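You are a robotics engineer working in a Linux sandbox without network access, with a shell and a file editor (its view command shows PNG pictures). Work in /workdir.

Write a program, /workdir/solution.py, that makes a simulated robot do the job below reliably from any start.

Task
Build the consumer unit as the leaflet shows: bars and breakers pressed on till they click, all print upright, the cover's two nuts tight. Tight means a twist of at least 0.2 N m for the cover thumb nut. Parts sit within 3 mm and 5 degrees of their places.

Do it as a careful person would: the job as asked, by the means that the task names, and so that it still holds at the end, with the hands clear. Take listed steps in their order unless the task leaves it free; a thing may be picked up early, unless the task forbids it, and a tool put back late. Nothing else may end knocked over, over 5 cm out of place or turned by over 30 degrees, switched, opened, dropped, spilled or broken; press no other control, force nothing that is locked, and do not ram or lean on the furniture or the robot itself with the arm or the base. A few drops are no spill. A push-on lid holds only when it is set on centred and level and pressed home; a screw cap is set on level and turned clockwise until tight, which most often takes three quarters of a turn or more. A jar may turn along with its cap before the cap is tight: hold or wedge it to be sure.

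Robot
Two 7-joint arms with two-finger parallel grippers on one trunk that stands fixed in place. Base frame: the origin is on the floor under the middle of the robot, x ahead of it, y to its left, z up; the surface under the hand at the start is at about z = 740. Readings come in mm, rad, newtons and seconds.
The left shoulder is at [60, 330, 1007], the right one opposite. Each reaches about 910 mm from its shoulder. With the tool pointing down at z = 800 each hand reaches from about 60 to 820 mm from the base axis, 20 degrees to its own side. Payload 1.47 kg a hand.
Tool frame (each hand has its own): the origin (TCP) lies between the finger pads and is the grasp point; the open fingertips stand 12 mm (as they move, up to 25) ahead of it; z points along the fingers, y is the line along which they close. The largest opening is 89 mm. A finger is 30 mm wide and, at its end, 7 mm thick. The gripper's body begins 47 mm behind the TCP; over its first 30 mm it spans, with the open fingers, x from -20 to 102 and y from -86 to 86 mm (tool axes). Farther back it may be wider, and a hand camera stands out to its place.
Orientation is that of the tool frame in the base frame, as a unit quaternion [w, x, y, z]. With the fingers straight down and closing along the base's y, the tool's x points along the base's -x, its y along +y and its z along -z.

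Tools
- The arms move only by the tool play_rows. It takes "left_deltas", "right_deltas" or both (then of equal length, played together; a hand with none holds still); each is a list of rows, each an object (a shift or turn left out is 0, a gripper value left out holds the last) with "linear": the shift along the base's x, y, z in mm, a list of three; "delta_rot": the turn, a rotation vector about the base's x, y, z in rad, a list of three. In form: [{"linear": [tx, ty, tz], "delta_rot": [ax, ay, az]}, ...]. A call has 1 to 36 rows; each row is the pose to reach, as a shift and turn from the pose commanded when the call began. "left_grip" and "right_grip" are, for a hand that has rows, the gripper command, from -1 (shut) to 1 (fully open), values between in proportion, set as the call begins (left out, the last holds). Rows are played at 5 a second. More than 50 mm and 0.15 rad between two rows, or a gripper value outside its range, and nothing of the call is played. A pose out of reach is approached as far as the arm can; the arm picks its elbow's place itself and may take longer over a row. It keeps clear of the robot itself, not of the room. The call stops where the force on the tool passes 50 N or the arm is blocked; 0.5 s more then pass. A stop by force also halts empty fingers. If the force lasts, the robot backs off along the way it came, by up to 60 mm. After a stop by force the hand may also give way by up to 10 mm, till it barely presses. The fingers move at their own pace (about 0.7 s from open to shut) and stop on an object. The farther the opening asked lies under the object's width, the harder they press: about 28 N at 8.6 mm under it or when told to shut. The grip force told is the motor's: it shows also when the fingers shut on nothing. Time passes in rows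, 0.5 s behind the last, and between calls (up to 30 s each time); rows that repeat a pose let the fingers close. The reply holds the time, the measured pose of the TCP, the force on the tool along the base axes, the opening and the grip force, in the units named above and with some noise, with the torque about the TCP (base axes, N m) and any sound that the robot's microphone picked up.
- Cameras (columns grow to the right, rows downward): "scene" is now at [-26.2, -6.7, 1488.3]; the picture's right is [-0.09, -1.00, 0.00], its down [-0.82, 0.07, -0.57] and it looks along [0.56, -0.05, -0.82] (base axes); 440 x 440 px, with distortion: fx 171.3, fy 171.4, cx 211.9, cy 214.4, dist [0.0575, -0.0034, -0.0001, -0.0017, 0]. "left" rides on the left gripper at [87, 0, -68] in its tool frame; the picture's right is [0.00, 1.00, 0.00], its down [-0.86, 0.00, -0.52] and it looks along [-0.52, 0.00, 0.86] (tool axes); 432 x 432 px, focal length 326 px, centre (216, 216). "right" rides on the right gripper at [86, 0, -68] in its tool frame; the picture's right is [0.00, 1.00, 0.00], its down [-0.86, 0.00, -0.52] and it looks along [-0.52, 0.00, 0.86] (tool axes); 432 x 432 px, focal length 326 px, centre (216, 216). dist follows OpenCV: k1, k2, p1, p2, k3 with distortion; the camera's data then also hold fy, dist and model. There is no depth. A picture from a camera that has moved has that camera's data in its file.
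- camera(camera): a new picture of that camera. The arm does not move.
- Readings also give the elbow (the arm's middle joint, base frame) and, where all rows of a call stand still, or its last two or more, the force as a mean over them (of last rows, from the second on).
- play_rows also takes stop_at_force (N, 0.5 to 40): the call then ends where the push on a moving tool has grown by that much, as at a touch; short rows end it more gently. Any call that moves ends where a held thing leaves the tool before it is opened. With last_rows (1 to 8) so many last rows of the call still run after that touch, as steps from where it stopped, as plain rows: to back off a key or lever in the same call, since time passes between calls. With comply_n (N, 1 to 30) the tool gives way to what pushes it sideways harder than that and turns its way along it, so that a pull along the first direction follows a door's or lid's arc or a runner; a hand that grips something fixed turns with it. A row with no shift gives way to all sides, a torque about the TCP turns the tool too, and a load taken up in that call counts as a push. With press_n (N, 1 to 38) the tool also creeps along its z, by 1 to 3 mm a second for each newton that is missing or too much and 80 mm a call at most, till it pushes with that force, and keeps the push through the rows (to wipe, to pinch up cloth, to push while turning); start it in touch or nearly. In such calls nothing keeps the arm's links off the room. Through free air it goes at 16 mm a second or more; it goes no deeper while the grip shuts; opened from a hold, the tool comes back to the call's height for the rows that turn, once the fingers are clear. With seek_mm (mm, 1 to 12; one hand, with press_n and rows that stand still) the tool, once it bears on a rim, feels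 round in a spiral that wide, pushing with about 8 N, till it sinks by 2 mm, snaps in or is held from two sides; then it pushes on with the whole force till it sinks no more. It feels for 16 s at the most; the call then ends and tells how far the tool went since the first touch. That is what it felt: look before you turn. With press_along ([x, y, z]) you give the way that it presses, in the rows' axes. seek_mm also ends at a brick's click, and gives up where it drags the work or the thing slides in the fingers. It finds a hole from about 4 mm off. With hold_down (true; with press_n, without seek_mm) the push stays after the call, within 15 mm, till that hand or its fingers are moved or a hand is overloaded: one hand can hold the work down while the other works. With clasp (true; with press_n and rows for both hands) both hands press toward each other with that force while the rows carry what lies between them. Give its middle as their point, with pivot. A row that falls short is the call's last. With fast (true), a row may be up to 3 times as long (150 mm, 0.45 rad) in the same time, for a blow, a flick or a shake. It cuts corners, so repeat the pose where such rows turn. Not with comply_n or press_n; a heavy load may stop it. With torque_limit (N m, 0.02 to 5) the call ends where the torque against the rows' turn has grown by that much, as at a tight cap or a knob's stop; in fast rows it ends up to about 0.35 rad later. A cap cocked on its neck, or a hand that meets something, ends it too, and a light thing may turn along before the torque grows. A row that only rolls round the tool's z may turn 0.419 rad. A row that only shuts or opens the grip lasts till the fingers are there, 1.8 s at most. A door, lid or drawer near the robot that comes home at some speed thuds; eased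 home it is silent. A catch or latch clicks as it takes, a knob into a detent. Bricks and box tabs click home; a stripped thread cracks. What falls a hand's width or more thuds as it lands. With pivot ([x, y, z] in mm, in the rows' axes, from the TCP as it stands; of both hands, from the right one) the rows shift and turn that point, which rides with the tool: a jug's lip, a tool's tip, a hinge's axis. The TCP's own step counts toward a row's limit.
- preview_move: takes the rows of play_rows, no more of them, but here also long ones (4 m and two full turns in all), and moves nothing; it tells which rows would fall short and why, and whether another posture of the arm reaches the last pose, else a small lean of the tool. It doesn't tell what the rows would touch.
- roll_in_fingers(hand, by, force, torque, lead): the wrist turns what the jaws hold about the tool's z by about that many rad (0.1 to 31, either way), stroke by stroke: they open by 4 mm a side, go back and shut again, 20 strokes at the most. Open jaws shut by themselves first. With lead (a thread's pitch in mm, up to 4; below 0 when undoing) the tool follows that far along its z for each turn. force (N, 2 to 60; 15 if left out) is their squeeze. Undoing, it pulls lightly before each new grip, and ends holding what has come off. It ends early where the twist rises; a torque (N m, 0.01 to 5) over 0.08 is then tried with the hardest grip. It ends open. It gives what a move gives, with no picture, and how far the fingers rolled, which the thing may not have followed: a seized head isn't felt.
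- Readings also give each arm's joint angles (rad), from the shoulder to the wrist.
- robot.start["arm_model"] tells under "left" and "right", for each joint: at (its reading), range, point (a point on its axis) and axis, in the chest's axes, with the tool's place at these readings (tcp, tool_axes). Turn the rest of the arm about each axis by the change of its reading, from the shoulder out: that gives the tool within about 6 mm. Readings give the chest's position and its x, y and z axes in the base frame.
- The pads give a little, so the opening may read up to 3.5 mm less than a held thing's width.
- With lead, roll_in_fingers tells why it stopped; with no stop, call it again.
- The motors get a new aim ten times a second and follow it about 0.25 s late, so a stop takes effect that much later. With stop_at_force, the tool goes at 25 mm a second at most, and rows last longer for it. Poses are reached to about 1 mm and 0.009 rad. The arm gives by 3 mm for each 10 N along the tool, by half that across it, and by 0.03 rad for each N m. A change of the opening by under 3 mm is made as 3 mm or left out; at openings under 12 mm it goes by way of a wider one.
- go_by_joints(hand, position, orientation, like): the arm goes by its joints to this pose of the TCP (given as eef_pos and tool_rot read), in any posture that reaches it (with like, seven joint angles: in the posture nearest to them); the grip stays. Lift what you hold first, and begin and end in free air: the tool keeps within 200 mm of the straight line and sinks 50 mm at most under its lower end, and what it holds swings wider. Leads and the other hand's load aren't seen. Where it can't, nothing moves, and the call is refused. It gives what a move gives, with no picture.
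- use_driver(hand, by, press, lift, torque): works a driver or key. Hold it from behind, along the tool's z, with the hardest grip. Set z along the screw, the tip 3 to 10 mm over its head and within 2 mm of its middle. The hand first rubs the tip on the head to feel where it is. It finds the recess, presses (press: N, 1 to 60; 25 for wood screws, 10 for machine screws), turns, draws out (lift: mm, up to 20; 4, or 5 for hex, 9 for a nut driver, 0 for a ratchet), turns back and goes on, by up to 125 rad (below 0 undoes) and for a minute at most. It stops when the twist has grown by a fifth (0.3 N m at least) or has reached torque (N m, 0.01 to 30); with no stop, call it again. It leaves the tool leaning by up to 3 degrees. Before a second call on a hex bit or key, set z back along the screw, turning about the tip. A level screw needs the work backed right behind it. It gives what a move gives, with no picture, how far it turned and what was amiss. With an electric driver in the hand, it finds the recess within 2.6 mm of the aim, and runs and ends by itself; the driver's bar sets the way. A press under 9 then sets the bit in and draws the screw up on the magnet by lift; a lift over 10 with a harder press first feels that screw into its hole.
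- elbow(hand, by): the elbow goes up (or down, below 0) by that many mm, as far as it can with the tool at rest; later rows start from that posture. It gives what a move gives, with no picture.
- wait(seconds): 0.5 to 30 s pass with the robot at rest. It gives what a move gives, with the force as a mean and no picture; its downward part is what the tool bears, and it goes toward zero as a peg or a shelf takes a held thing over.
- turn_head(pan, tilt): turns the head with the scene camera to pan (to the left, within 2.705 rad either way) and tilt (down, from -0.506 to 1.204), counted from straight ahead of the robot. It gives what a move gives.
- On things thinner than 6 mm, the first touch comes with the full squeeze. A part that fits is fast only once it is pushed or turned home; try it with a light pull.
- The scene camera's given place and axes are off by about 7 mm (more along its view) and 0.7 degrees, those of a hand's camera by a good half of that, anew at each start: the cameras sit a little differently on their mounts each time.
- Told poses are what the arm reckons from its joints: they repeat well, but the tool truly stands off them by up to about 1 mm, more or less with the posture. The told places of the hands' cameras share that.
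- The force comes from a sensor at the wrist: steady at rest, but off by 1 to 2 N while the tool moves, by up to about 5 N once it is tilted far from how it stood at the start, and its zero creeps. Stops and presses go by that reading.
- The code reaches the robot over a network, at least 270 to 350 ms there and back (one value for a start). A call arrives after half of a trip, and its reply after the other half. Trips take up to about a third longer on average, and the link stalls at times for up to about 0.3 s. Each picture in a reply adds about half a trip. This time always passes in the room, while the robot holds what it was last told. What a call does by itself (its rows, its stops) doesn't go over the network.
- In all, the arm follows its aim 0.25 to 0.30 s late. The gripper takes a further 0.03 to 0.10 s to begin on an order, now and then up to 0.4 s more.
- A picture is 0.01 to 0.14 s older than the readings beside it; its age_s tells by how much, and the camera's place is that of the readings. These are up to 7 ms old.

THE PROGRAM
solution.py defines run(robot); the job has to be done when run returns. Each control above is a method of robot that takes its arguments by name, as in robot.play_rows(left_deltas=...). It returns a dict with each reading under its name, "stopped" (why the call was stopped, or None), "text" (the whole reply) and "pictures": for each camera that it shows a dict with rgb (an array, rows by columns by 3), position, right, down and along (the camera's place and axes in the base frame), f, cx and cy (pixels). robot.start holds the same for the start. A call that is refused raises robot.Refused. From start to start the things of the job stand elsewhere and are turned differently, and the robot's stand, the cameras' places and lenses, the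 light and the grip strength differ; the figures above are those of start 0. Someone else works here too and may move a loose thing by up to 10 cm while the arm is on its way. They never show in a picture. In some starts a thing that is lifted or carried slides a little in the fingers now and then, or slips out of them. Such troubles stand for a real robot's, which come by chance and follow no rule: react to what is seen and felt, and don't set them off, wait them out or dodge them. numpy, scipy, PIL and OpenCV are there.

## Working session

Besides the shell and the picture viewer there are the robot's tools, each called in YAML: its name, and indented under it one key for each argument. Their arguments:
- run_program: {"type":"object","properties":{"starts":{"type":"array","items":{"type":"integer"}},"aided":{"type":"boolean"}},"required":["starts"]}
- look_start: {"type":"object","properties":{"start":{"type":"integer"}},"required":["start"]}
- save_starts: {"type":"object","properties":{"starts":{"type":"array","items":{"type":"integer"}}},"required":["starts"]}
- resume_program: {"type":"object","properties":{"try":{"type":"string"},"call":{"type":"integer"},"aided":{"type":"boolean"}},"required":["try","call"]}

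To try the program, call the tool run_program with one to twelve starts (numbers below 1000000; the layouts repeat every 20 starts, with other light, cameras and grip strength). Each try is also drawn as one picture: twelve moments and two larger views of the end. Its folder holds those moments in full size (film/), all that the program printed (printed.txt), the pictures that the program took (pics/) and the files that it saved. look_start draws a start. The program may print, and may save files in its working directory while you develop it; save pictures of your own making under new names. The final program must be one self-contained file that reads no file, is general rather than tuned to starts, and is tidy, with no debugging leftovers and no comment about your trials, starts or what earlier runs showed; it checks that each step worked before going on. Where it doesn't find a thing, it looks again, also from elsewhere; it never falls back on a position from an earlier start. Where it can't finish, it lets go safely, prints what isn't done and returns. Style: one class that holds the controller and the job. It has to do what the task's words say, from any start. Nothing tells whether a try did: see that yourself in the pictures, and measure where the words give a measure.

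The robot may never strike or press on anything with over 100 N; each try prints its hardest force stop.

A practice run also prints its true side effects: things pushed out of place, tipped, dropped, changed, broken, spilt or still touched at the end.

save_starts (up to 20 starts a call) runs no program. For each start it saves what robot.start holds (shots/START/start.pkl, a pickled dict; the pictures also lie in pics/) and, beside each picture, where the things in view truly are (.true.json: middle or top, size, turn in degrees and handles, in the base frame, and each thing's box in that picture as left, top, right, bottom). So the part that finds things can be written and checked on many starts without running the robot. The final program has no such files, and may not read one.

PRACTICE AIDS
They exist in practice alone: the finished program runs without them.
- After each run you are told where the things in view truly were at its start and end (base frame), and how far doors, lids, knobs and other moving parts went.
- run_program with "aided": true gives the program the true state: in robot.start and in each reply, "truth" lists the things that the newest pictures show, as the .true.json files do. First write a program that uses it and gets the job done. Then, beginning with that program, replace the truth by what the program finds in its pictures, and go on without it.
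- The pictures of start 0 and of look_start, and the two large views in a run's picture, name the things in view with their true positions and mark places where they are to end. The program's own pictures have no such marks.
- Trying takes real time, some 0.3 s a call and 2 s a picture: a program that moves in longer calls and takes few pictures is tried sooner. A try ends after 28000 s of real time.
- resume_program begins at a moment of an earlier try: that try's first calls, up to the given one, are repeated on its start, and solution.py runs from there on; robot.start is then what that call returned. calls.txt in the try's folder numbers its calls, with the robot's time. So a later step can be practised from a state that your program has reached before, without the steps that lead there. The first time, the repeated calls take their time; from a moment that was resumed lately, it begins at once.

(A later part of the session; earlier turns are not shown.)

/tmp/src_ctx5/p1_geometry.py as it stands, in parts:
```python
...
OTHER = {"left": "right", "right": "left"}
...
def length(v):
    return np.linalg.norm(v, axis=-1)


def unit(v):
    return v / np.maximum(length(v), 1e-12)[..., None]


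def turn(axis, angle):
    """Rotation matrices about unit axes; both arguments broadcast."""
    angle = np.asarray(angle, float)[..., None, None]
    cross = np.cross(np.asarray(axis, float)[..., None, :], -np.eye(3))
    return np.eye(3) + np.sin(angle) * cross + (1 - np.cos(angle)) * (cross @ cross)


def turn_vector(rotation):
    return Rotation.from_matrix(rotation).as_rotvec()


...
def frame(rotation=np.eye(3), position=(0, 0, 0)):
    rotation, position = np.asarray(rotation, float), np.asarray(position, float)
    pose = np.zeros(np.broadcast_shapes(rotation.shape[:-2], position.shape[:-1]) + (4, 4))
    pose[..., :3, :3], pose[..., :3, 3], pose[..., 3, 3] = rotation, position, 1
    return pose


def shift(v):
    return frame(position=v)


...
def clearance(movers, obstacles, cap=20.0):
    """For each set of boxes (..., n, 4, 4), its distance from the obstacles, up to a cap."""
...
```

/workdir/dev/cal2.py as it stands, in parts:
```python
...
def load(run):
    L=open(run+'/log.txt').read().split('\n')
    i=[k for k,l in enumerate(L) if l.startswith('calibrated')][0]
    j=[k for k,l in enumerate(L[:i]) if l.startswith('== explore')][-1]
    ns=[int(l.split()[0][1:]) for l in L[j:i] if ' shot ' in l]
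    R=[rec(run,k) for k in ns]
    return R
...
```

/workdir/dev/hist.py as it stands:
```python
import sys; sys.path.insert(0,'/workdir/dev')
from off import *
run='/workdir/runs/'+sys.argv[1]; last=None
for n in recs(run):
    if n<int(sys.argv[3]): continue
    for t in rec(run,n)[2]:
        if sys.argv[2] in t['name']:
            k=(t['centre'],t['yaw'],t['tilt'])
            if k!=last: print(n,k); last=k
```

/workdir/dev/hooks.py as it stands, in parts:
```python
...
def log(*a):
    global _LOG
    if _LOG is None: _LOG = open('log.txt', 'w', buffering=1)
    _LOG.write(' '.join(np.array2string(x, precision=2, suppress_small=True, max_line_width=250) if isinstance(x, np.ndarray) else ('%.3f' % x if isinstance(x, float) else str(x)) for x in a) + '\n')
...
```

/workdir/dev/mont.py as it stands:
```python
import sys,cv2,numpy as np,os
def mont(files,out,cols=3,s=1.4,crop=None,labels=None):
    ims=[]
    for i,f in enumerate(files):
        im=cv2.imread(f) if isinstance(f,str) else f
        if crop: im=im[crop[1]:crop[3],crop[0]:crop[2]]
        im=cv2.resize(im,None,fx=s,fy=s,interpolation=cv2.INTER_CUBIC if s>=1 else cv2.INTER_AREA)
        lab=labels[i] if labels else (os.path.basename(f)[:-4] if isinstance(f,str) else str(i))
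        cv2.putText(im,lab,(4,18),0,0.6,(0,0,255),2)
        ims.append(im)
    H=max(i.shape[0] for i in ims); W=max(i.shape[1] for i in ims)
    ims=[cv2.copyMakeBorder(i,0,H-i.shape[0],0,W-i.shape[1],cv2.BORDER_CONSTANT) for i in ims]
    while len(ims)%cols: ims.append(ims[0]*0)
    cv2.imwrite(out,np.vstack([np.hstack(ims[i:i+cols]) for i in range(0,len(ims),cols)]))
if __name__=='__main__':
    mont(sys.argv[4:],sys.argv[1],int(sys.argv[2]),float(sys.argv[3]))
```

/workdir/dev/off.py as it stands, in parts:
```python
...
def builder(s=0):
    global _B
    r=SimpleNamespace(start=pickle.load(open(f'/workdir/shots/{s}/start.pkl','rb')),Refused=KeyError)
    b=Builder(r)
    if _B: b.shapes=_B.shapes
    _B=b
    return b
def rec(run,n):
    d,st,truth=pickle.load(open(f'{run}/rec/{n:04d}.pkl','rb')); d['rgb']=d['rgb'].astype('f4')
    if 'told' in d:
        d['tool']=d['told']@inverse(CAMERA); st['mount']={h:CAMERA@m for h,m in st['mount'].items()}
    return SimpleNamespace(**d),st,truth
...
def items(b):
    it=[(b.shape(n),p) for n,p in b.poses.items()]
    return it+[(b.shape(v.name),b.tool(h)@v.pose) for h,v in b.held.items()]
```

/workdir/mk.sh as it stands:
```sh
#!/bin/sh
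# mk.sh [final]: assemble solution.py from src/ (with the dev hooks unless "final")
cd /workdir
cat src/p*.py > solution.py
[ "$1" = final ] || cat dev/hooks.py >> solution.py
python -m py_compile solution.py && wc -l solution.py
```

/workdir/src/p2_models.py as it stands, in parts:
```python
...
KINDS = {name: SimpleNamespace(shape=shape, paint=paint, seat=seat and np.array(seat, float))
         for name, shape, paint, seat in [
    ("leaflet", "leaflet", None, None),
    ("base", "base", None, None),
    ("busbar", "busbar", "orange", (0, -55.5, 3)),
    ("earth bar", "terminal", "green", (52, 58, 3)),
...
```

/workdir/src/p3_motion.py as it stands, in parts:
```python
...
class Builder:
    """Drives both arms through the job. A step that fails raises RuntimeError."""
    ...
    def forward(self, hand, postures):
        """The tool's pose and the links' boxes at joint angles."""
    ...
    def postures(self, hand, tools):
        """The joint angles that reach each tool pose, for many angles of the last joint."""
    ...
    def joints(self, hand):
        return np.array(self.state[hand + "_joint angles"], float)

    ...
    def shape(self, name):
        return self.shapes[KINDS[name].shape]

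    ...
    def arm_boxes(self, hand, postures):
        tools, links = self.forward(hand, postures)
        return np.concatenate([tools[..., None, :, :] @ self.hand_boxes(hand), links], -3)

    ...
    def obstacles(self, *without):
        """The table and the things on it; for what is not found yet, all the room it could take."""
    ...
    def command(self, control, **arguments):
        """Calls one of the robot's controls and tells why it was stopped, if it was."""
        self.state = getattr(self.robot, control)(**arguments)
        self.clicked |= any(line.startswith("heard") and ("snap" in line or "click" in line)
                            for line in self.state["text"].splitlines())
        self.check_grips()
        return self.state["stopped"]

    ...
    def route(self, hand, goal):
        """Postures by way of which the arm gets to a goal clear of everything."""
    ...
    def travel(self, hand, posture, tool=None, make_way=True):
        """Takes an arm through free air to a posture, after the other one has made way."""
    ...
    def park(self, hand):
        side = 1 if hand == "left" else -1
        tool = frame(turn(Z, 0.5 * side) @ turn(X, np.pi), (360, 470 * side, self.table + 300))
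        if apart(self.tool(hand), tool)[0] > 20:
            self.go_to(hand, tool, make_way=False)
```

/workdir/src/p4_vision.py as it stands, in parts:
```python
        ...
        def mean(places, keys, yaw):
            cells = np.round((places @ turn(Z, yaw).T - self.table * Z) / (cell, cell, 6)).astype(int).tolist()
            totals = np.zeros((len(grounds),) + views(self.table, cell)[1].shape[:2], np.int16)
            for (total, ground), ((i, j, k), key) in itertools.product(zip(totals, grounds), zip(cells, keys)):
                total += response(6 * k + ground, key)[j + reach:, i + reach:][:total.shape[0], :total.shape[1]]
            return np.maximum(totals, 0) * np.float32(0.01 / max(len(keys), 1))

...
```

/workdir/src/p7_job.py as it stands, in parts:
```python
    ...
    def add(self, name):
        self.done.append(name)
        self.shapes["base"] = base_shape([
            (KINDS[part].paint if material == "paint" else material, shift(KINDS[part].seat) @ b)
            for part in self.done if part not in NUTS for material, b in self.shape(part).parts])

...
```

```bash
cd /workdir; awk '{ if (match($0,/^  #[0-9]+/)) n=substr($0,4,RLENGTH-3)+0; if (n>=750 && n<=792) print }' runs/021_start77/log.txt | cut -c1-260; cd dev; python hist.py 021_start77 fridge 735 | head
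```

```text
  #750 t1374 r play 8x [ 1.7  0.8 -0. ] [0. 0. 0.] press_n=7.33 press_along=[ 0  0 -1] -> [509.9, -47.8, 834.0] F [-1.05, -0.47, 7.37] T [0.01, 0.08, 0.01] w 0.000  stops so far: 2, the hardest at 50 N
  #751 t1377 r play 8x [ 1.7  0.8 -0. ] [0. 0. 0.] press_n=1.1 press_along=[ 0  0 -1] -> [510.9, -48.1, 834.2] F [-0.63, -0.14, 1.37] T [0.0, 0.01, 0.01] w 0.000  stops so far: 2, the hardest at 50 N
  #752 t1378 r play 3x [ 0.  0. 35.] [0. 0. 0.]  -> [510.4, -47.7, 868.2] F [-0.2, 0.1, -0.2] T [-0.01, -0.05, 0.0] w 0.000  stops so far: 2, the hardest at 50 N
  #753 t1380 r play 1x [0. 0. 0.] [0. 0. 0.] right_grip=0.12 -> [510.6, -47.7, 868.2] F [-0.3, 0.07, -0.13] T [0.01, -0.07, 0.0] w 49.900  stops so far: 2, the hardest at 50 N
  #755 shot right
    measure base 1 score 0.775 share 0.554 moved [-0.25 -0.37  0.01 -0.    0.   -0.02]
    measure fridge breaker 1 score 0.706 share 0.615 moved [-1.16 -0.45 -0.73 -1.06  0.95  1.07]
DONE fridge breaker t 1381.200
== pick @755 light breaker []
    plan left w 80.000 lean 0.000 tip [-3.65  0.    6.5 ] cpu 0.994
  #756 t1385 l play 1x [0. 0. 0.] [0. 0. 0.] left_grip=1.0 -> [360.1, 470.1, 1040.1] F [-0.44, -1.55, 1.47] T [0.22, -0.07, 0.0] w 88.900  stops so far: 2, the hardest at 50 N
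  #757 t1387 l go_b  -> [335.5, 424.5, 837.5] F [-0.7, -1.4, 1.8] T [0.22, -0.12, 0.0] w 88.900 [-0.318, -0.389, -0.014, 2.836, -0.005, 0.696, 1.4] stops so far: 2, the hardest at 50 N
  #759 shot left
  #760 t1390 l play 1x [-1.2 -0.7 -8.1] [ 0.002 -0.001 -0.002]  -> [333.7, 423.4, 829.4] F [-0.4, -1.3, 1.6] T [0.2, -0.09, 0.0] w 88.900  stops so far: 2, the hardest at 50 N
  #761 t1394 l play 14x [  1.    0.1 -68.2] [ 0.003 -0.003 -0.002] stop_at_force=7 -> [335.1, 423.9, 761.3] F [-0.5, -1.4, 1.8] T [0.22, -0.09, 0.0] w 88.900  stops so far: 2, the hardest at 50 N
  #762 t1396 l play 1x [0. 0. 0.] [0. 0. 0.] left_grip=-1.0 -> [335.2, 423.7, 761.1] F [-0.79, -1.19, 1.67] T [0.17, -0.12, 0.0] w 80.100  stops so far: 2, the hardest at 50 N
  #764 shot left
    gripped off [-0.25  0.   -0.09  0.   -0.21  0.  ] traced 123
  #765 t1402 l play 19x [ 0.  0. 92.] [0. 0. 0.] stop_at_force=9 -> [335.5, 423.6, 853.6] F [-0.6, -1.5, 0.6] T [0.24, -0.1, 0.0] w 80.100  stops so far: 2, the hardest at 50 N
  #767 shot left
    track light breaker edges 0.941
== pass_on @767 left ['light breaker']
 -- hand_over left
  #768 t1406 r play 1x [0. 0. 0.] [0. 0. 0.] right_grip=0.28 -> [510.4, -47.8, 868.3] F [-0.11, -0.12, 0.08] T [0.03, -0.05, 0.01] w 57.200  stops so far: 2, the hardest at 50 N
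  #769 t1409 l go_b  -> [396.3, 189.1, 908.4] F [-0.4, -1.6, 0.3] T [0.31, -0.11, -0.02] w 80.100 [0.48, -0.216, -0.255, 2.452, 0.328, 1.016, 1.114] stops so far: 2, the hardest at 50 N
  #771 shot left
    track light breaker edges 0.888
  #772 t1414 r go_b  -> [403.9, 53.1, 1054.1] F [-0.1, -0.2, 0.1] T [0.09, -0.03, 0.02] w 57.200 [2.044, 1.042, -1.648, 2.635, -0.356, -1.431, 1.098] stops so far: 2, the hardest at 50 N
  #773 t1416 r go_b  -> [410.8, 11.4, 882.0] F [0.3, 0.0, 0.3] T [0.05, 0.01, 0.06] w 57.200 [1.457, 0.595, -0.819, 2.731, -0.267, -1.271, 0.518] stops so far: 2, the hardest at 50 N
  #774 t1418 r go_b  -> [329.8, 68.1, 937.6] F [0.6, -0.3, 0.5] T [0.02, 0.0, 0.09] w 57.200 [0.951, 0.215, -0.096, 2.824, -0.227, -1.129, 0.042] stops so far: 2, the hardest at 50 N
  #776 shot right
    measure light breaker 20 score 0.820 share 0.902 moved [-1.27 -0.02 -4.07 -0.37  0.08 -0.27]
  #777 t1421 r play 1x [ 4.1 10.1 -4.7] [ 0.     0.002 -0.007]  -> [334.2, 78.6, 932.4] F [0.0, -0.4, 0.5] T [0.05, -0.02, 0.04] w 57.200  stops so far: 2, the hardest at 50 N
  #778 t1425 r play 14x [ 31.5  55.7 -23.5] [ 0.001  0.003 -0.   ] stop_at_force=7 -> [365.9, 134.2, 909.1] F [0.2, -0.2, 0.2] T [0.05, -0.02, 0.04] w 57.200  stops so far: 2, the hardest at 50 N
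  #779 t1427 r play 1x [0. 0. 0.] [0. 0. 0.] right_grip=-1.0 -> [365.0, 133.2, 909.4] F [-0.86, -1.17, 0.58] T [0.03, -0.03, 0.01] w 44.900  stops so far: 2, the hardest at 50 N
  #781 shot right
    gripped off [ 0.84  0.   -0.78  0.   -0.37  0.  ] traced 126
  #782 t1430 l play 1x [0. 0. 0.] [0. 0. 0.] left_grip=1.0 -> [395.9, 189.8, 908.2] F [0.01, -1.56, 1.23] T [0.33, -0.09, -0.03] w 88.900  stops so far: 2, the hardest at 50 N
  #783 t1432 l play 3x [12.  22.6 71.6] [0. 0. 0.]  -> [407.7, 211.4, 979.9] F [-0.7, -1.6, 1.8] T [0.3, -0.15, -0.01] w 88.900  stops so far: 2, the hardest at 50 N
  #785 shot right
    track light breaker edges 0.987
== pass_on @785 right ['light breaker']
 -- seat right
  #786 t1436 l go_b  -> [359.7, 469.8, 1039.8] F [-0.9, -1.4, 1.1] T [0.21, -0.15, 0.0] w 88.900 [-0.232, -0.515, -0.164, 2.306, -0.079, 1.346, 0.145] stops so far: 2, the hardest at 50 N
  #787 t1441 r go_b  -> [522.3, 89.4, 1024.7] F [-0.1, 0.1, -0.8] T [0.02, -0.02, 0.0] w 44.900 [0.717, 0.258, 0.042, 1.655, -0.087, 0.911, 2.08] stops so far: 2, the hardest at 50 N
  #788 t1442 r go_b  -> [507.9, -18.3, 900.4] F [-0.1, 0.5, -0.7] T [-0.04, -0.05, -0.01] w 44.900 [0.63, 0.319, -0.023, 1.826, 0.002, 1.005, 2.173] stops so far: 2, the hardest at 50 N
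  #790 shot right
    track light breaker edges 0.917
    measure base 1 score 0.727 share 0.508 moved [ 0.08  0.24 -0.03 -0.   -0.   -0.17]
  #791 t1446 r play 12x [  0.5   0.1 -59.5] [ 0.002 -0.003 -0.004] stop_at_force=7 -> [507.2, -17.8, 884.8] F [-0.7, -0.1, 0.6] T [0.0, 0.0, 0.0] w 44.900  stops so far: 2, the hardest at 50 N | stopped in row 6 (right hand): the force on the tool changed by a
TROUBLE advance it met something on its way down
  #792 t1448 r play 2x [ 0.  0. 16.] [0. 0. 0.]  -> [507.4, -17.9, 901.2] F [-0.1, 0.0, -1.2] T [0.0, -0.04, 0.01] w 44.900  stops so far: 2, the hardest at 50 N
== pass_on @792 right ['light breaker']
 -- seat right
740 ([509.0, -48.0, 786.0], -90.0, 0)
755 ([508.0, -48.0, 783.0], -90.0, 0)
776 ([514.0, -45.0, 785.0], -89.0, 10)
795 ([514.0, -45.0, 785.0], -90.0, 10)
800 ([513.0, -45.0, 785.0], -90.0, 8)
806 ([512.0, -44.0, 785.0], -89.0, 8)
872 ([512.0, -44.0, 785.0], -89.0, 9)
945 ([512.0, -43.0, 785.0], -89.0, 9)
951 ([512.0, -43.0, 785.0], -89.0, 10)
```

```bash
cd /workdir/dev; cat > /tmp/d.py <<'EOF'
import sys; sys.path.insert(0,'/workdir/dev')
from off import *
b=builder()
shot,st,_=rec('/workdir/runs/021_start77',771)
b.__dict__.update(st); d=b.done; b.done=[]
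for n in d: b.add(n)
q0=b.joints('right'); print(q0)
Q=[q0,np.array([2.044, 1.042, -1.648, 2.635, -0.356, -1.431, 1.098]),np.array([1.457, 0.595, -0.819, 2.731, -0.267, -1.271, 0.518]),np.array([0.951, 0.215, -0.096, 2.824, -0.227, -1.129, 0.042])]
fr=b.poses['base']@shift(KINDS['fridge breaker'].seat)@b.shape('fridge breaker').boxes
for a,c in zip(Q,Q[1:]):
    for s in np.linspace(0,1,9) if a is not q0 else (0,.02,.04,.06,.1,.15,.2,.3,.5,.75):
        q=a+s*(c-a); B=b.arm_boxes('right',q); T=b.forward('right',q)[0]
        cl=clearance(B[:,None],fr,300)
        print('%.2f'%s,T[:3,3].round(0),T[:3,2].round(2),cl.min().round(0),cl.argmin(),len(B),'all',clearance(B,b.obstacles(),300).round(0))
    print()
EOF
python /tmp/d.py
```

```text
[ 0.69  0.32 -0.14  1.94  0.05  0.89  2.09]
0.00 [511. -48. 868.] [ 0. -0. -1.] 28.0 1 18 all 28.0
0.02 [516. -49. 860.] [ 0.03 -0.01 -1.  ] 19.0 1 18 all 19.0
0.04 [522. -51. 851.] [ 0.06 -0.02 -1.  ] 9.0 1 18 all 9.0
0.06 [527. -52. 844.] [ 0.08 -0.02 -1.  ] 0.0 1 18 all 0.0
0.10 [537. -56. 830.] [ 0.14 -0.03 -0.99] -8.0 1 18 all -8.0
0.15 [548. -61. 815.] [ 0.21 -0.05 -0.98] -4.0 1 18 all -18.0
0.20 [558. -65. 805.] [ 0.29 -0.05 -0.96] 2.0 1 18 all -16.0
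0.30 [576. -71. 795.] [ 0.44 -0.05 -0.9 ] 11.0 8 18 all -15.0
0.50 [592. -63. 823.] [ 0.7   0.05 -0.71] 22.0 12 18 all 4.0
0.75 [551. -10. 926.] [ 0.84  0.38 -0.39] 83.0 12 18 all 83.0

0.00 [ 404.   53. 1054.] [ 0.61  0.79 -0.07] 184.0 17 18 all 162.0
0.12 [ 420.   39. 1020.] [ 0.64  0.76 -0.13] 162.0 12 18 all 133.0
0.25 [431.  27. 989.] [ 0.66  0.73 -0.19] 132.0 12 18 all 130.0
0.38 [436.  18. 960.] [ 0.67  0.71 -0.24] 114.0 12 18 all 114.0
0.50 [436.  11. 936.] [ 0.67  0.69 -0.28] 105.0 1 18 all 102.0
0.62 [433.   7. 915.] [ 0.66  0.68 -0.32] 83.0 1 18 all 80.0
0.75 [428.   6. 900.] [ 0.65  0.68 -0.35] 67.0 1 18 all 65.0
0.88 [420.   7. 888.] [ 0.63  0.68 -0.38] 58.0 1 18 all 58.0
1.00 [412.  11. 882.] [ 0.61  0.69 -0.39] 57.0 3 18 all 57.0

0.00 [412.  11. 882.] [ 0.61  0.69 -0.39] 57.0 3 18 all 57.0
0.12 [402.  17. 879.] [ 0.59  0.7  -0.4 ] 63.0 3 18 all 60.0
0.25 [392.  23. 880.] [ 0.57  0.71 -0.41] 74.0 3 18 all 60.0
0.38 [382.  31. 883.] [ 0.55  0.73 -0.41] 86.0 5 18 all 64.0
0.50 [371.  38. 890.] [ 0.53  0.75 -0.4 ] 96.0 5 18 all 71.0
0.62 [361.  46. 899.] [ 0.51  0.77 -0.39] 105.0 5 18 all 82.0
0.75 [351.  54. 911.] [ 0.49  0.79 -0.37] 120.0 5 18 all 97.0
0.88 [341.  61. 923.] [ 0.47  0.81 -0.36] 131.0 9 18 all 114.0
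1.00 [330.  68. 937.] [ 0.45  0.82 -0.34] 136.0 9 18 all 130.0
```

```bash
cd /workdir/dev; cat > /tmp/d2.py <<'EOF'
import sys; sys.path.insert(0,'/workdir/dev')
from off import *
b=builder()
shot,st,_=rec('/workdir/runs/021_start77',771)
b.__dict__.update(st); d=b.done; b.done=[]
for n in d: b.add(n)
goal=np.array([0.951, 0.215, -0.096, 2.824, -0.227, -1.129, 0.042])
print(b.arms['right'].limits.T)
r=b.route('right',goal)
for q in r: print(q,b.forward('right',q)[0][:3,3])
EOF
python /tmp/d2.py; grep -c REFUSED ../runs/021*/log.txt; grep -h REFUSED ../runs/0[12]*/log.txt | cut -c1-250 | head
```

```text
[[-3.05 -2.02 -3.05 -0.05 -3.05 -1.66 -3.05]
 [ 3.05  2.06  3.05  3.16  3.05  3.11  3.05]]
[ 0.88  0.09 -0.14  2.71 -0.18 -1.17  0.01] [ 404.24   52.44 1054.34]
[ 0.95  0.21 -0.1   2.82 -0.23 -1.13  0.04] [330.2   67.92 937.36]
../runs/021_start60/log.txt:1
../runs/021_start61/log.txt:2
../runs/021_start63/log.txt:1
../runs/021_start64/log.txt:1
../runs/021_start66/log.txt:0
../runs/021_start70/log.txt:3
../runs/021_start71/log.txt:1
../runs/021_start72/log.txt:1
../runs/021_start73/log.txt:0
../runs/021_start75/log.txt:3
../runs/021_start77/log.txt:3
../runs/021_start79/log.txt:0
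  #237 go_by_joints REFUSED it found no way there; nothing moved
  #238 go_by_joints REFUSED it found no way there; nothing moved
  #128 go_by_joints REFUSED it found no way there; nothing moved
  #129 go_by_joints REFUSED it found no way there; nothing moved
  #131 go_by_joints REFUSED it found no way there; nothing moved
  #133 go_by_joints REFUSED it found no way there; nothing moved
  #546 go_by_joints REFUSED it found no way there; nothing moved
  #121 go_by_joints REFUSED it found no way there; nothing moved
  #568 go_by_joints REFUSED it found no way there; nothing moved
  #589 go_by_joints REFUSED it found no way there; nothing moved
```

```bash
cd /workdir/dev; cat > /tmp/q.py <<'EOF'
import glob,re,numpy as np
np.set_printoptions(precision=2,suppress=True,linewidth=200)
A=[]
for f in sorted(glob.glob('/workdir/runs/0[12][0-9]*/log.txt')):
    if int(f.split('/')[-2][:3])<16: continue
    L=open(f).read().split('\n')
    for i,l in enumerate(L):
        if ' go_b' in l and 'REFUSED' not in l:
            v=re.findall(r'\[([^\]]*)\]',l); q=np.array(v[3].split(','),float); A.append(q)
            if abs(q[2])>1.0 or abs(q[0])>1.8: print(f.split('/')[-2],l.split()[:3],v[0],q)
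A=np.array(A); print(len(A)); print(np.percentile(A,[0.5,5,50,95,99.5],axis=0))
print((A[:,5]<-0.6).mean(),(A[:,5]<-1).mean(),(A[:,3]>2.7).mean())
EOF
python /tmp/q.py; for s in 70 75 77; do grep -B1 -A3 REFUSED ../runs/021_start$s/log.txt | sed -e 's/F \[.*w [0-9.]*//' -e 's/stops so.*//' | cut -c1-150; echo; done
```

```text
016_start42 ['#134', 't247', 'l'] 140.5, 98.0, 953.2 [ 1.92 -0.93  0.05  2.96 -0.79  1.35  2.33]
021_start63 ['#683', 't1275', 'r'] 525.5, -12.9, 999.7 [-0.75  1.38  1.53  2.57  0.04 -0.99 -1.33]
021_start64 ['#550', 't1054', 'r'] 424.3, 25.8, 1015.2 [ 1.91  1.03 -1.46  2.67 -0.2  -1.5   1.11]
021_start66 ['#83', 't161', 'l'] 394.0, -52.5, 889.2 [ 1.93  0.48 -0.8   2.05 -0.78  1.02  2.68]
021_start75 ['#393', 't698', 'r'] 405.4, 45.0, 1080.4 [-0.19 -0.63  1.01  2.67  3.06  0.91 -2.5 ]
021_start77 ['#772', 't1414', 'r'] 403.9, 53.1, 1054.1 [ 2.04  1.04 -1.65  2.63 -0.36 -1.43  1.1 ]
2312
[[-0.75 -1.42 -0.7   0.69 -0.93 -1.18 -2.67]
 [-0.49 -0.93 -0.29  1.04 -0.6   0.19 -2.27]
 [ 0.35  0.18  0.03  2.01  0.01  0.97  0.06]
 [ 1.07  0.85  0.34  2.76  0.82  1.81  2.28]
 [ 1.58  1.22  0.74  2.9   1.24  2.1   2.66]]
0.028546712802768166 0.016868512110726645 0.06444636678200692
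  #256 t455 l go_b  -> [359.6, 470.0, 1039.8]  [-0.473, -0.511, 0.03, 2.311, 0.014, 1.339, 0.049] 
  #257 go_by_joints REFUSED it found no way there; nothing moved
  #258 t458 r go_b  -> [484.0, 28.3, 915.1]  [0.756, 0.101, -0.01, 2.45, 0.227, -0.131, 0.635] 
  #259 go_by_joints REFUSED it found no way there; nothing moved
  #260 t460 r go_b  -> [480.9, -44.5, 933.4]  [0.599, -0.072, -0.005, 2.405, 0.087, 0.356, 1.215] 
  #261 t462 r go_b  -> [454.9, -151.5, 963.3]  [0.436, -0.248, 0.0, 2.37, -0.04, 0.827, 1.778] 
  #262 t463 r go_b  -> [451.6, -183.7, 901.0]  [0.393, -0.089, -0.042, 2.342, 0.017, 0.883, 1.794] 
--
  #619 t1110 l play 1x [0. 0. 0.] [0. 0. 0.] left_grip=0.28 -> [359.9, 470.2, 1039.9]   
  #620 go_by_joints REFUSED it found no way there; nothing moved
  #621 t1113 r go_b  -> [424.5, 250.8, 865.0]  [0.714, 0.819, 0.197, 1.26, 0.518, 1.059, 0.124] 
  #622 t1115 r go_b  -> [488.4, 144.2, 896.4]  [0.344, 0.649, 0.29, 1.588, 0.918, 1.066, 1.112] 
  #624 shot right

  #341 t605 l go_b  -> [359.4, 469.4, 1039.1]  [-0.469, -0.508, 0.026, 2.309, 0.014, 1.342, 0.051] 
  #342 go_by_joints REFUSED it found no way there; nothing moved
  #343 t607 r go_b  -> [453.9, 59.5, 903.6]  [0.7, 0.161, 0.07, 2.154, 0.098, 0.503, 0.918] 
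  #344 t610 r go_b  -> [507.8, -67.0, 899.9]  [0.609, 0.237, -0.08, 1.944, 0.017, 0.969, 2.075] 
  #346 shot right
--
  #407 t722 l go_b  -> [361.0, 469.5, 1039.8]  [-0.227, -0.51, -0.164, 2.302, -0.082, 1.347, 0.15] 
  #408 go_by_joints REFUSED it found no way there; nothing moved
  #409 t724 r go_b  -> [537.9, 87.2, 913.9]  [0.782, 0.337, -0.051, 2.215, 0.066, -0.241, 0.984] 
  #410 t727 r go_b  -> [582.9, -25.2, 979.7]  [0.625, 0.185, -0.119, 1.923, 0.15, 0.637, 2.065] 
  #411 t728 r go_b  -> [506.7, -26.5, 875.1]  [0.759, 0.328, -0.18, 1.901, 0.082, 0.911, 2.093] 
--
  #736 t1299 l go_b  -> [360.2, 469.6, 1039.2]  [-0.478, -0.506, 0.037, 2.307, 0.016, 1.34, 0.051] 
  #737 go_by_joints REFUSED it found no way there; nothing moved
  #738 t1303 r go_b  -> [522.8, 161.0, 930.5]  [0.684, 0.485, 0.115, 1.628, 0.161, 0.672, 0.86] 
  #739 t1305 r go_b  -> [575.0, 74.4, 994.9]  [0.768, 0.593, -0.072, 1.169, -0.129, 1.299, -0.749] 
  #740 t1307 r go_b  -> [506.8, 79.7, 873.5]  [0.831, 0.716, -0.031, 1.272, -0.168, 1.349, -0.731] 

  #71 t139 l play 1x [0. 0. 0.] [0. 0. 0.] left_grip=-0.46 -> [360.3, 470.3, 1040.4]   
  #72 go_by_joints REFUSED it found no way there; nothing moved
  #73 t142 r go_b  -> [385.1, 123.3, 893.7]  [0.991, 0.154, -0.031, 2.419, 0.059, -0.091, 0.452] 
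  #74 t145 r go_b  -> [329.8, 171.4, 997.1]  [0.962, 0.244, 0.086, 2.548, -0.075, -0.974, 1.58] 
  #75 t146 r go_b  -> [388.1, 134.4, 904.1]  [0.895, 0.403, 0.056, 2.522, -0.01, -0.922, 1.6] 
--
  #401 t728 l go_b  -> [359.9, 470.2, 1040.2]  [-0.23, -0.513, -0.164, 2.302, -0.08, 1.349, 0.143] 
  #402 go_by_joints REFUSED it found no way there; nothing moved
  #403 t731 r go_b  -> [488.6, 96.5, 889.1]  [0.902, 0.29, -0.133, 2.246, -0.103, -0.059, 1.018] 
  #404 t733 r go_b  -> [501.9, -46.0, 957.6]  [0.831, 0.131, -0.227, 1.943, -0.101, 0.984, 2.023] 
  #405 t735 r go_b  -> [507.3, -119.2, 901.2]  [0.62, 0.155, -0.185, 2.051, 0.03, 0.935, 1.993] 
--
  #652 t1201 l play 1x [0. 0. 0.] [0. 0. 0.] left_grip=0.28 -> [359.8, 469.6, 1040.3]   
  #653 go_by_joints REFUSED it found no way there; nothing moved
  #654 t1204 r go_b  -> [389.4, 228.3, 848.1]  [0.754, 0.806, 0.162, 1.29, 0.478, 1.175, 0.052] 
  #655 t1206 r go_b  -> [491.7, 138.3, 887.8]  [0.33, 0.696, 0.26, 1.574, 1.016, 1.14, 1.021] 
  #657 shot right
```

```bash
cd /workdir; cat > /tmp/q2.py <<'EOF'
import glob,re,numpy as np,pickle
P={'l':[],'r':[]}
for f in sorted(glob.glob('/workdir/runs/021*/log.txt')):
    for l in open(f):
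        if ' go_b' in l and 'REFUSED' not in l:
            v=re.findall(r'\[([^\]]*)\]',l); q=np.array(v[3].split(','),float)
            if abs(q[2])<1 and abs(q[0])<1.8: P[l.split()[2]].append(q)
pickle.dump({k:np.array(v) for k,v in P.items()},open('/workdir/dev/postures.pkl','wb'))
EOF
python /tmp/q2.py; cat > dev/hooks3.py <<'EOF'
def dev_run(p):
    b = Builder(p); P = _pickle.load(open('/workdir/dev/postures.pkl', 'rb'))
    seed = int(abs(p.start['left_eef_pos'][0]) * 10); rng = np.random.default_rng(seed); out = []
    def go(hand, q, tag=''):
        T = b.forward(hand, q)[0]; q0 = b.joints(hand); t0 = b.state['time_s']
        try:
            b.command('go_by_joints', hand=hand, position=T[:3, 3].tolist(), like=q.tolist(), orientation=np.roll(Rotation.from_matrix(T[:3, :3]).as_quat(), 1).tolist())
            res = b.joints(hand)
        except p.Refused: res = None
        out.append((hand, q0, q, res, b.joints(OTHER[hand]), b.state['time_s'] - t0, tag))
        log(tag, 'REF' if res is None else 'dev %.2f' % abs(res - q).max())
        _pickle.dump(out, open('go.pkl', 'wb'))
        return res
    b.poses['leaflet'] = frame(turn(Z, -np.pi / 2), (1000, 0, 740)); b.lost = {'x': None}
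    b.park('left')
    q0 = np.array([0.69, 0.22, -0.14, 1.84, 0.05, 1.05, 2.09]); via = np.array([0.88, 0.09, -0.14, 2.71, -0.18, -1.17, 0.01])
    b.travel('right', q0)
    go('right', via, 'via, left parked'); b.travel('right', q0)
    for s in (.5, 1): go('right', q0 + s * (via - q0), 'halves')
    b.travel('right', q0)
    b.travel('left', np.array([0.48, -0.216, -0.255, 2.452, 0.328, 1.016, 1.114]), make_way=False)
    go('right', via, 'via, left there'); b.park('left'); b.travel('right', q0)
    Q = P['r']; Q = Q[b.forward('right', Q)[0][:, 2, 3] > 880]; F = Q[Q[:, 5] < -0.3]
    while len(out) < 110:
        S = F if rng.random() < 0.35 else Q
        q = S[rng.integers(len(S))]; path = np.linspace(b.joints('right'), q, 20)
        if clearance(b.arm_boxes('right', path), np.concatenate([b.obstacles(), b.arm_boxes('left', b.joints('left'))])).min() < 15: 
            if rng.random() < 0.01: b.park('right')
            continue
        go('right', q)
EOF
./mk.sh
```

```text
1913 solution.py
```

run_program:
  starts: [0,1,2]

```text
start 0: the program ran to its end; ended at 377 s after 122 calls; force stops 0; side effects: none; picture: runs/022_start0/film.png
truly, at the start (base frame, mm): consumer unit base middle [515.0, -100.0, 776.0], turned -90.0 degrees; consumer unit cover middle [402.0, -367.0, 750.0], turned 16.0 degrees; neutral terminal bar middle [290.0, -139.0, 747.0], turned 89.0 degrees; earth terminal bar middle [351.0, -159.0, 747.0], turned -29.0 degrees; insulated busbar middle [459.0, 127.0, 746.0], turned -97.0 degrees; main switch module middle [308.0, 359.0, 758.0], turned 178.0 degrees; earth leakage module middle [385.0, 202.0, 758.0], turned -179.0 degrees; hob breaker module middle [563.0, 136.0, 749.0], turned -36.0 degrees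; oven breaker module middle [478.0, 360.0, 749.0], turned -93.0 degrees; socket breaker module middle [338.0, 81.0, 749.0], turned -148.0 degrees; fridge breaker module middle [299.0, 181.0, 749.0], turned -18.0 degrees; light breaker module middle [689.0, 16.0, 749.0], turned 88.0 degrees; cover thumb nut middle [709.0, -295.0, 748.0], turned -144.0 degrees; cover thumb nut middle [620.0, -461.0, 748.0], turned -85.0 degrees
truly, at the end (base frame, mm): consumer unit base middle [515.0, -100.0, 776.0], turned -90.0 degrees; consumer unit cover middle [402.0, -367.0, 750.0], turned 16.0 degrees; neutral terminal bar middle [290.0, -139.0, 747.0], turned 89.0 degrees; earth terminal bar middle [351.0, -159.0, 747.0], turned -29.0 degrees; insulated busbar middle [459.0, 127.0, 746.0], turned -97.0 degrees; main switch module middle [308.0, 359.0, 758.0], turned 178.0 degrees; earth leakage module middle [385.0, 202.0, 758.0], turned -179.0 degrees; hob breaker module middle [563.0, 136.0, 749.0], turned -36.0 degrees; oven breaker module middle [478.0, 360.0, 749.0], turned -93.0 degrees; socket breaker module middle [338.0, 81.0, 749.0], turned -148.0 degrees; fridge breaker module middle [299.0, 181.0, 749.0], turned -18.0 degrees; light breaker module middle [689.0, 16.0, 749.0], turned 88.0 degrees; leaflet middle [834.0, -42.0, 873.0], turned -84.0 degrees

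start 1: the program ran to its end; ended at 356 s after 122 calls; force stops 0; side effects: none; picture: runs/022_start1/film.png
truly, at the start (base frame, mm): consumer unit base middle [541.0, -105.0, 776.0], turned 12.0 degrees; consumer unit cover middle [388.0, -369.0, 750.0], turned -90.0 degrees; neutral terminal bar middle [352.0, 131.0, 747.0], turned 100.0 degrees; earth terminal bar middle [302.0, -9.0, 753.0], turned -87.0 degrees; insulated busbar middle [365.0, -88.0, 753.0], turned -95.0 degrees; main switch module middle [539.0, 202.0, 758.0], turned -134.0 degrees; earth leakage module middle [620.0, 82.0, 758.0], turned 86.0 degrees; hob breaker module middle [371.0, 389.0, 749.0], turned -39.0 degrees; oven breaker module middle [315.0, 239.0, 749.0], turned 25.0 degrees; socket breaker module middle [384.0, 271.0, 749.0], turned -65.0 degrees; fridge breaker module middle [561.0, 353.0, 749.0], turned 22.0 degrees; light breaker module middle [475.0, 154.0, 749.0], turned -88.0 degrees; cover thumb nut middle [621.0, -482.0, 748.0], turned -55.0 degrees; cover thumb nut middle [613.0, -315.0, 748.0], turned 42.0 degrees
truly, at the end (base frame, mm): consumer unit base middle [541.0, -105.0, 776.0], turned 12.0 degrees; consumer unit cover middle [388.0, -369.0, 750.0], turned -90.0 degrees; neutral terminal bar middle [352.0, 131.0, 747.0], turned 100.0 degrees; earth terminal bar middle [302.0, -9.0, 753.0], turned -87.0 degrees; insulated busbar middle [365.0, -88.0, 753.0], turned -95.0 degrees; main switch module middle [539.0, 202.0, 758.0], turned -134.0 degrees; earth leakage module middle [620.0, 82.0, 758.0], turned 86.0 degrees; hob breaker module middle [371.0, 389.0, 749.0], turned -39.0 degrees; oven breaker module middle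 [315.0, 239.0, 749.0], turned 25.0 degrees; socket breaker module middle [384.0, 271.0, 749.0], turned -65.0 degrees; fridge breaker module middle [561.0, 353.0, 749.0], turned 22.0 degrees; light breaker module middle [475.0, 154.0, 749.0], turned -88.0 degrees; cover thumb nut middle [621.0, -482.0, 748.0], turned -55.0 degrees; cover thumb nut middle [613.0, -315.0, 748.0], turned 42.0 degrees

start 2: the program ran to its end; ended at 390 s after 123 calls; force stops 0; side effects: none; picture: runs/022_start2/film.png
truly, at the start (base frame, mm): consumer unit base middle [441.0, -100.0, 776.0], turned -91.0 degrees; consumer unit cover middle [364.0, -413.0, 750.0], turned -101.0 degrees; neutral terminal bar middle [288.0, -61.0, 747.0], turned 87.0 degrees; earth terminal bar middle [247.0, 51.0, 747.0], turned 129.0 degrees; insulated busbar middle [233.0, -123.0, 746.0], turned 95.0 degrees; main switch module middle [378.0, 103.0, 758.0], turned 102.0 degrees; earth leakage module middle [421.0, 350.0, 758.0], turned -159.0 degrees; hob breaker module middle [233.0, 230.0, 749.0], turned -135.0 degrees; oven breaker module middle [434.0, 228.0, 749.0], turned 128.0 degrees; socket breaker module middle [496.0, 106.0, 749.0], turned -29.0 degrees; fridge breaker module middle [560.0, 220.0, 749.0], turned -10.0 degrees; light breaker module middle [350.0, 231.0, 749.0], turned 63.0 degrees; cover thumb nut middle [541.0, -303.0, 748.0], turned 125.0 degrees; cover thumb nut middle [665.0, -326.0, 748.0], turned 133.0 degrees; leaflet middle [787.0, -47.0, 873.0], turned -98.0 degrees
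truly, at the end (base frame, mm): consumer unit base middle [441.0, -100.0, 776.0], turned -91.0 degrees; consumer unit cover middle [364.0, -413.0, 750.0], turned -101.0 degrees; neutral terminal bar middle [288.0, -61.0, 747.0], turned 87.0 degrees; earth terminal bar middle [247.0, 51.0, 747.0], turned 129.0 degrees; insulated busbar middle [233.0, -123.0, 746.0], turned 95.0 degrees; main switch module middle [378.0, 103.0, 758.0], turned 102.0 degrees; earth leakage module middle [421.0, 350.0, 758.0], turned -159.0 degrees; hob breaker module middle [233.0, 230.0, 749.0], turned -135.0 degrees; oven breaker module middle [434.0, 228.0, 749.0], turned 128.0 degrees; socket breaker module middle [496.0, 106.0, 749.0], turned -29.0 degrees; fridge breaker module middle [560.0, 220.0, 749.0], turned -10.0 degrees; light breaker module middle [350.0, 231.0, 749.0], turned 63.0 degrees; cover thumb nut middle [541.0, -303.0, 748.0], turned 125.0 degrees; cover thumb nut middle [665.0, -326.0, 748.0], turned 133.0 degrees
```

```bash
cd /workdir; cd dev; cat > /tmp/g.py <<'EOF'
import sys; sys.path.insert(0,'/workdir/dev')
from off import *
b=builder(); rows=[]
for s in (0,1,2):
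    for hand,q0,q,res,qo,dt,tag in pickle.load(open(f'/workdir/runs/022_start{s}/go.pkl','rb')):
        path=np.linspace(q0,q,21); T=b.forward(hand,path)[0]; P=T[:,:3,3]
        u=unit(P[-1]-P[0]); t=np.clip((P-P[0])@u,0,length(P[-1]-P[0])); dl=length(P-P[0]-t[:,None]*u).max()
        dev=length(P-np.linspace(P[0],P[-1],21)).max(); sink=P[[0,-1],2].min()-P[:,2].min()
        ang=length(turn_vector(T[0,:3,:3].T@T[-1,:3,:3]))
        d=-1 if res is None else abs(res-q).max()
        rows.append((d,dev,dl,sink,abs(q-q0).max(),ang,q0[5],q[5],q0[1],q[1],dt))
        if tag: print(s,tag,'%.2f'%d,np.round(rows[-1][1:],2))
R=np.array(rows); np.set_printoptions(linewidth=200,precision=2,suppress=True)
print('ok',((R[:,0]>=0)&(R[:,0]<.15)).sum(),'ref',(R[:,0]<0).sum(),'dev',(R[:,0]>=.15).sum())
print('d dev dl sink maxdq ang q6a q6b q2a q2b dt')
bad=R[(R[:,0]<0)|(R[:,0]>=.15)]
print(bad[np.argsort(bad[:,1])][:45])
ok=R[(R[:,0]>=0)&(R[:,0]<.15)]; print(np.percentile(ok,[50,90,99,100],axis=0))
EOF
python /tmp/g.py
```

```text
0 via, left parked 1.51 [98.45 79.46 11.26  2.22  2.69  1.05 -1.17  0.22  0.09  3.9 ]
0 halves 0.04 [25.02 24.27 11.31  1.1   1.41  1.04 -0.06  0.22  0.16  2.2 ]
0 halves 1.51 [24.62 19.04  0.    1.11  1.35 -0.06 -1.17  0.16  0.09  2.8 ]
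0 via, left there 1.52 [97.97 80.01 11.01  2.22  2.69  1.05 -1.17  0.22  0.09  3.8 ]
1 via, left parked 1.51 [98.19 78.84 11.01  2.22  2.69  1.05 -1.17  0.22  0.09  3.8 ]
1 halves 0.03 [25.14 24.43 10.96  1.11  1.41  1.05 -0.06  0.22  0.16  2.3 ]
1 halves 1.52 [24.47 19.    0.    1.1   1.35 -0.06 -1.17  0.16  0.09  2.9 ]
1 via, left there 1.51 [97.96 79.37 10.97  2.22  2.69  1.05 -1.17  0.22  0.09  3.8 ]
2 via, left parked 1.52 [98.67 79.57 11.35  2.23  2.69  1.06 -1.17  0.22  0.09  3.8 ]
2 halves 0.08 [25.33 24.64 10.88  1.11  1.42  1.05 -0.06  0.22  0.16  2.3 ]
2 halves 1.52 [24.92 20.52  0.    1.11  1.35 -0.06 -1.17  0.16  0.09  2.8 ]
2 via, left there 1.51 [97.57 79.48 10.74  2.22  2.69  1.04 -1.17  0.22  0.09  3.9 ]
ok 313 ref 1 dev 16
d dev dl sink maxdq ang q6a q6b q2a q2b dt
[[  0.19   3.13   3.02   0.     0.86   0.77   1.13   0.9   -0.02   0.07   2.  ]
 [  1.52  24.47  19.     0.     1.1    1.35  -0.07  -1.17   0.15   0.09   2.9 ]
 [  1.51  24.62  19.04   0.     1.11   1.35  -0.06  -1.17   0.15   0.09   2.8 ]
 [  1.52  24.92  20.52   0.     1.11   1.35  -0.06  -1.17   0.15   0.09   2.8 ]
 [  0.2   34.41  12.21   0.19   1.14   0.97   1.34   0.2   -0.5    0.05   2.3 ]
 [  0.2   39.59  39.55   0.     4.35   2.38   0.92   0.5    0.28   0.05   6.  ]
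 [  0.19  49.95  46.09   0.     2.54   1.62   0.92   0.66   0.1    0.07   3.9 ]
 [  0.17  87.61  85.33   0.     2.02   1.18   1.35   0.66  -0.52   0.06   3.5 ]
 [  1.51  97.57  79.48  10.74   2.21   2.69   1.04  -1.17   0.22   0.09   3.9 ]
 [  1.51  97.96  79.37  10.97   2.22   2.69   1.05  -1.17   0.22   0.09   3.8 ]
 [  1.52  97.97  80.01  11.01   2.22   2.69   1.05  -1.17   0.22   0.09   3.8 ]
 [  1.51  98.19  78.84  11.01   2.22   2.69   1.05  -1.17   0.22   0.09   3.8 ]
 [  1.51  98.45  79.46  11.26   2.22   2.69   1.05  -1.17   0.22   0.09   3.9 ]
 [  1.52  98.67  79.57  11.35   2.23   2.69   1.06  -1.17   0.22   0.09   3.8 ]
 [  0.16 115.54 115.04  43.9    2.29   1.29  -1.18   1.11   0.24  -0.     3.6 ]
 [  0.23 181.95 179.09   4.44   1.83   1.23  -1.18   0.66   0.25   0.07   3.9 ]
 [ -1.   222.08 221.44  10.11   2.31   1.32   1.33  -0.97  -0.52   0.24   0.  ]]
[[  0.02  66.14  59.82   0.     1.7    1.27   0.65   0.64   0.18   0.18   3.1 ]
 [  0.07 201.8  187.21  22.08   2.56   2.37   1.35   1.44   0.49   0.51   4.08]
 [  0.11 244.15 213.04  57.6    4.45   3.1    1.97   1.97   0.9    0.9    6.09]
 [  0.15 336.57 226.19  83.02   5.02   3.14   2.22   2.21   1.24   1.22   6.6 ]]
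```

```bash
cd /workdir; python - <<'EOF'
s=open('dev/hooks3.py').read()
i=s.index("    q0 = np.array([0.69"); j=s.index("    Q = P['r']")
s=s[:i]+s[j:]
s=s.replace("len(out) < 110","len(out) < 260").replace("rng.random() < 0.35","rng.random() < 0.6")
s=s.replace("q = S[rng.integers(len(S))]; path","q = S[rng.integers(len(S))] + rng.normal((0, -0.2, 0, 0, 0, 0, 0), (0.25, 0.2, 0.1, 0.25, 0.1, 0.3, 0.1)); q = np.clip(q, b.arms['right'].limits[:, 0] + .2, b.arms['right'].limits[:, 1] - .2); path")
s=s.replace("        go('right', q)\n","        r = go('right', q)\n        if r is not None and abs(r - q).max() > 0.5: go('right', np.array([0.69, 0.02, -0.14, 1.84, 0.05, 1.05, 0.5]), 'back')\n")
open('dev/hooks3.py','w').write(s)
EOF
./mk.sh
```

```text
1913 solution.py
```

run_program:
  starts: [0]
  aided: true

```text
start 0: the program ran to its end; ended at 902 s after 261 calls; force stops 0; side effects: none; picture: runs/023_start0/film.png
truly, at the start (base frame, mm): consumer unit base middle [515.0, -100.0, 776.0], turned -90.0 degrees; consumer unit cover middle [402.0, -367.0, 750.0], turned 16.0 degrees; neutral terminal bar middle [290.0, -139.0, 747.0], turned 89.0 degrees; earth terminal bar middle [351.0, -159.0, 747.0], turned -29.0 degrees; insulated busbar middle [459.0, 127.0, 746.0], turned -97.0 degrees; main switch module middle [308.0, 359.0, 758.0], turned 178.0 degrees; earth leakage module middle [385.0, 202.0, 758.0], turned -179.0 degrees; hob breaker module middle [563.0, 136.0, 749.0], turned -36.0 degrees; oven breaker module middle [478.0, 360.0, 749.0], turned -93.0 degrees; socket breaker module middle [338.0, 81.0, 749.0], turned -148.0 degrees; fridge breaker module middle [299.0, 181.0, 749.0], turned -18.0 degrees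; light breaker module middle [689.0, 16.0, 749.0], turned 88.0 degrees; cover thumb nut middle [709.0, -295.0, 748.0], turned -144.0 degrees; cover thumb nut middle [620.0, -461.0, 748.0], turned -85.0 degrees
truly, at the end (base frame, mm): consumer unit base middle [515.0, -100.0, 776.0], turned -90.0 degrees; consumer unit cover middle [402.0, -367.0, 750.0], turned 16.0 degrees; neutral terminal bar middle [290.0, -139.0, 747.0], turned 89.0 degrees; earth terminal bar middle [351.0, -159.0, 747.0], turned -29.0 degrees; insulated busbar middle [459.0, 127.0, 746.0], turned -97.0 degrees; main switch module middle [308.0, 359.0, 758.0], turned 178.0 degrees; earth leakage module middle [385.0, 202.0, 758.0], turned -179.0 degrees; hob breaker module middle [563.0, 136.0, 749.0], turned -36.0 degrees; oven breaker module middle [478.0, 360.0, 749.0], turned -93.0 degrees; socket breaker module middle [338.0, 81.0, 749.0], turned -148.0 degrees; fridge breaker module middle [299.0, 181.0, 749.0], turned -18.0 degrees; light breaker module middle [689.0, 16.0, 749.0], turned 88.0 degrees; cover thumb nut middle [620.0, -461.0, 748.0], turned -85.0 degrees
```

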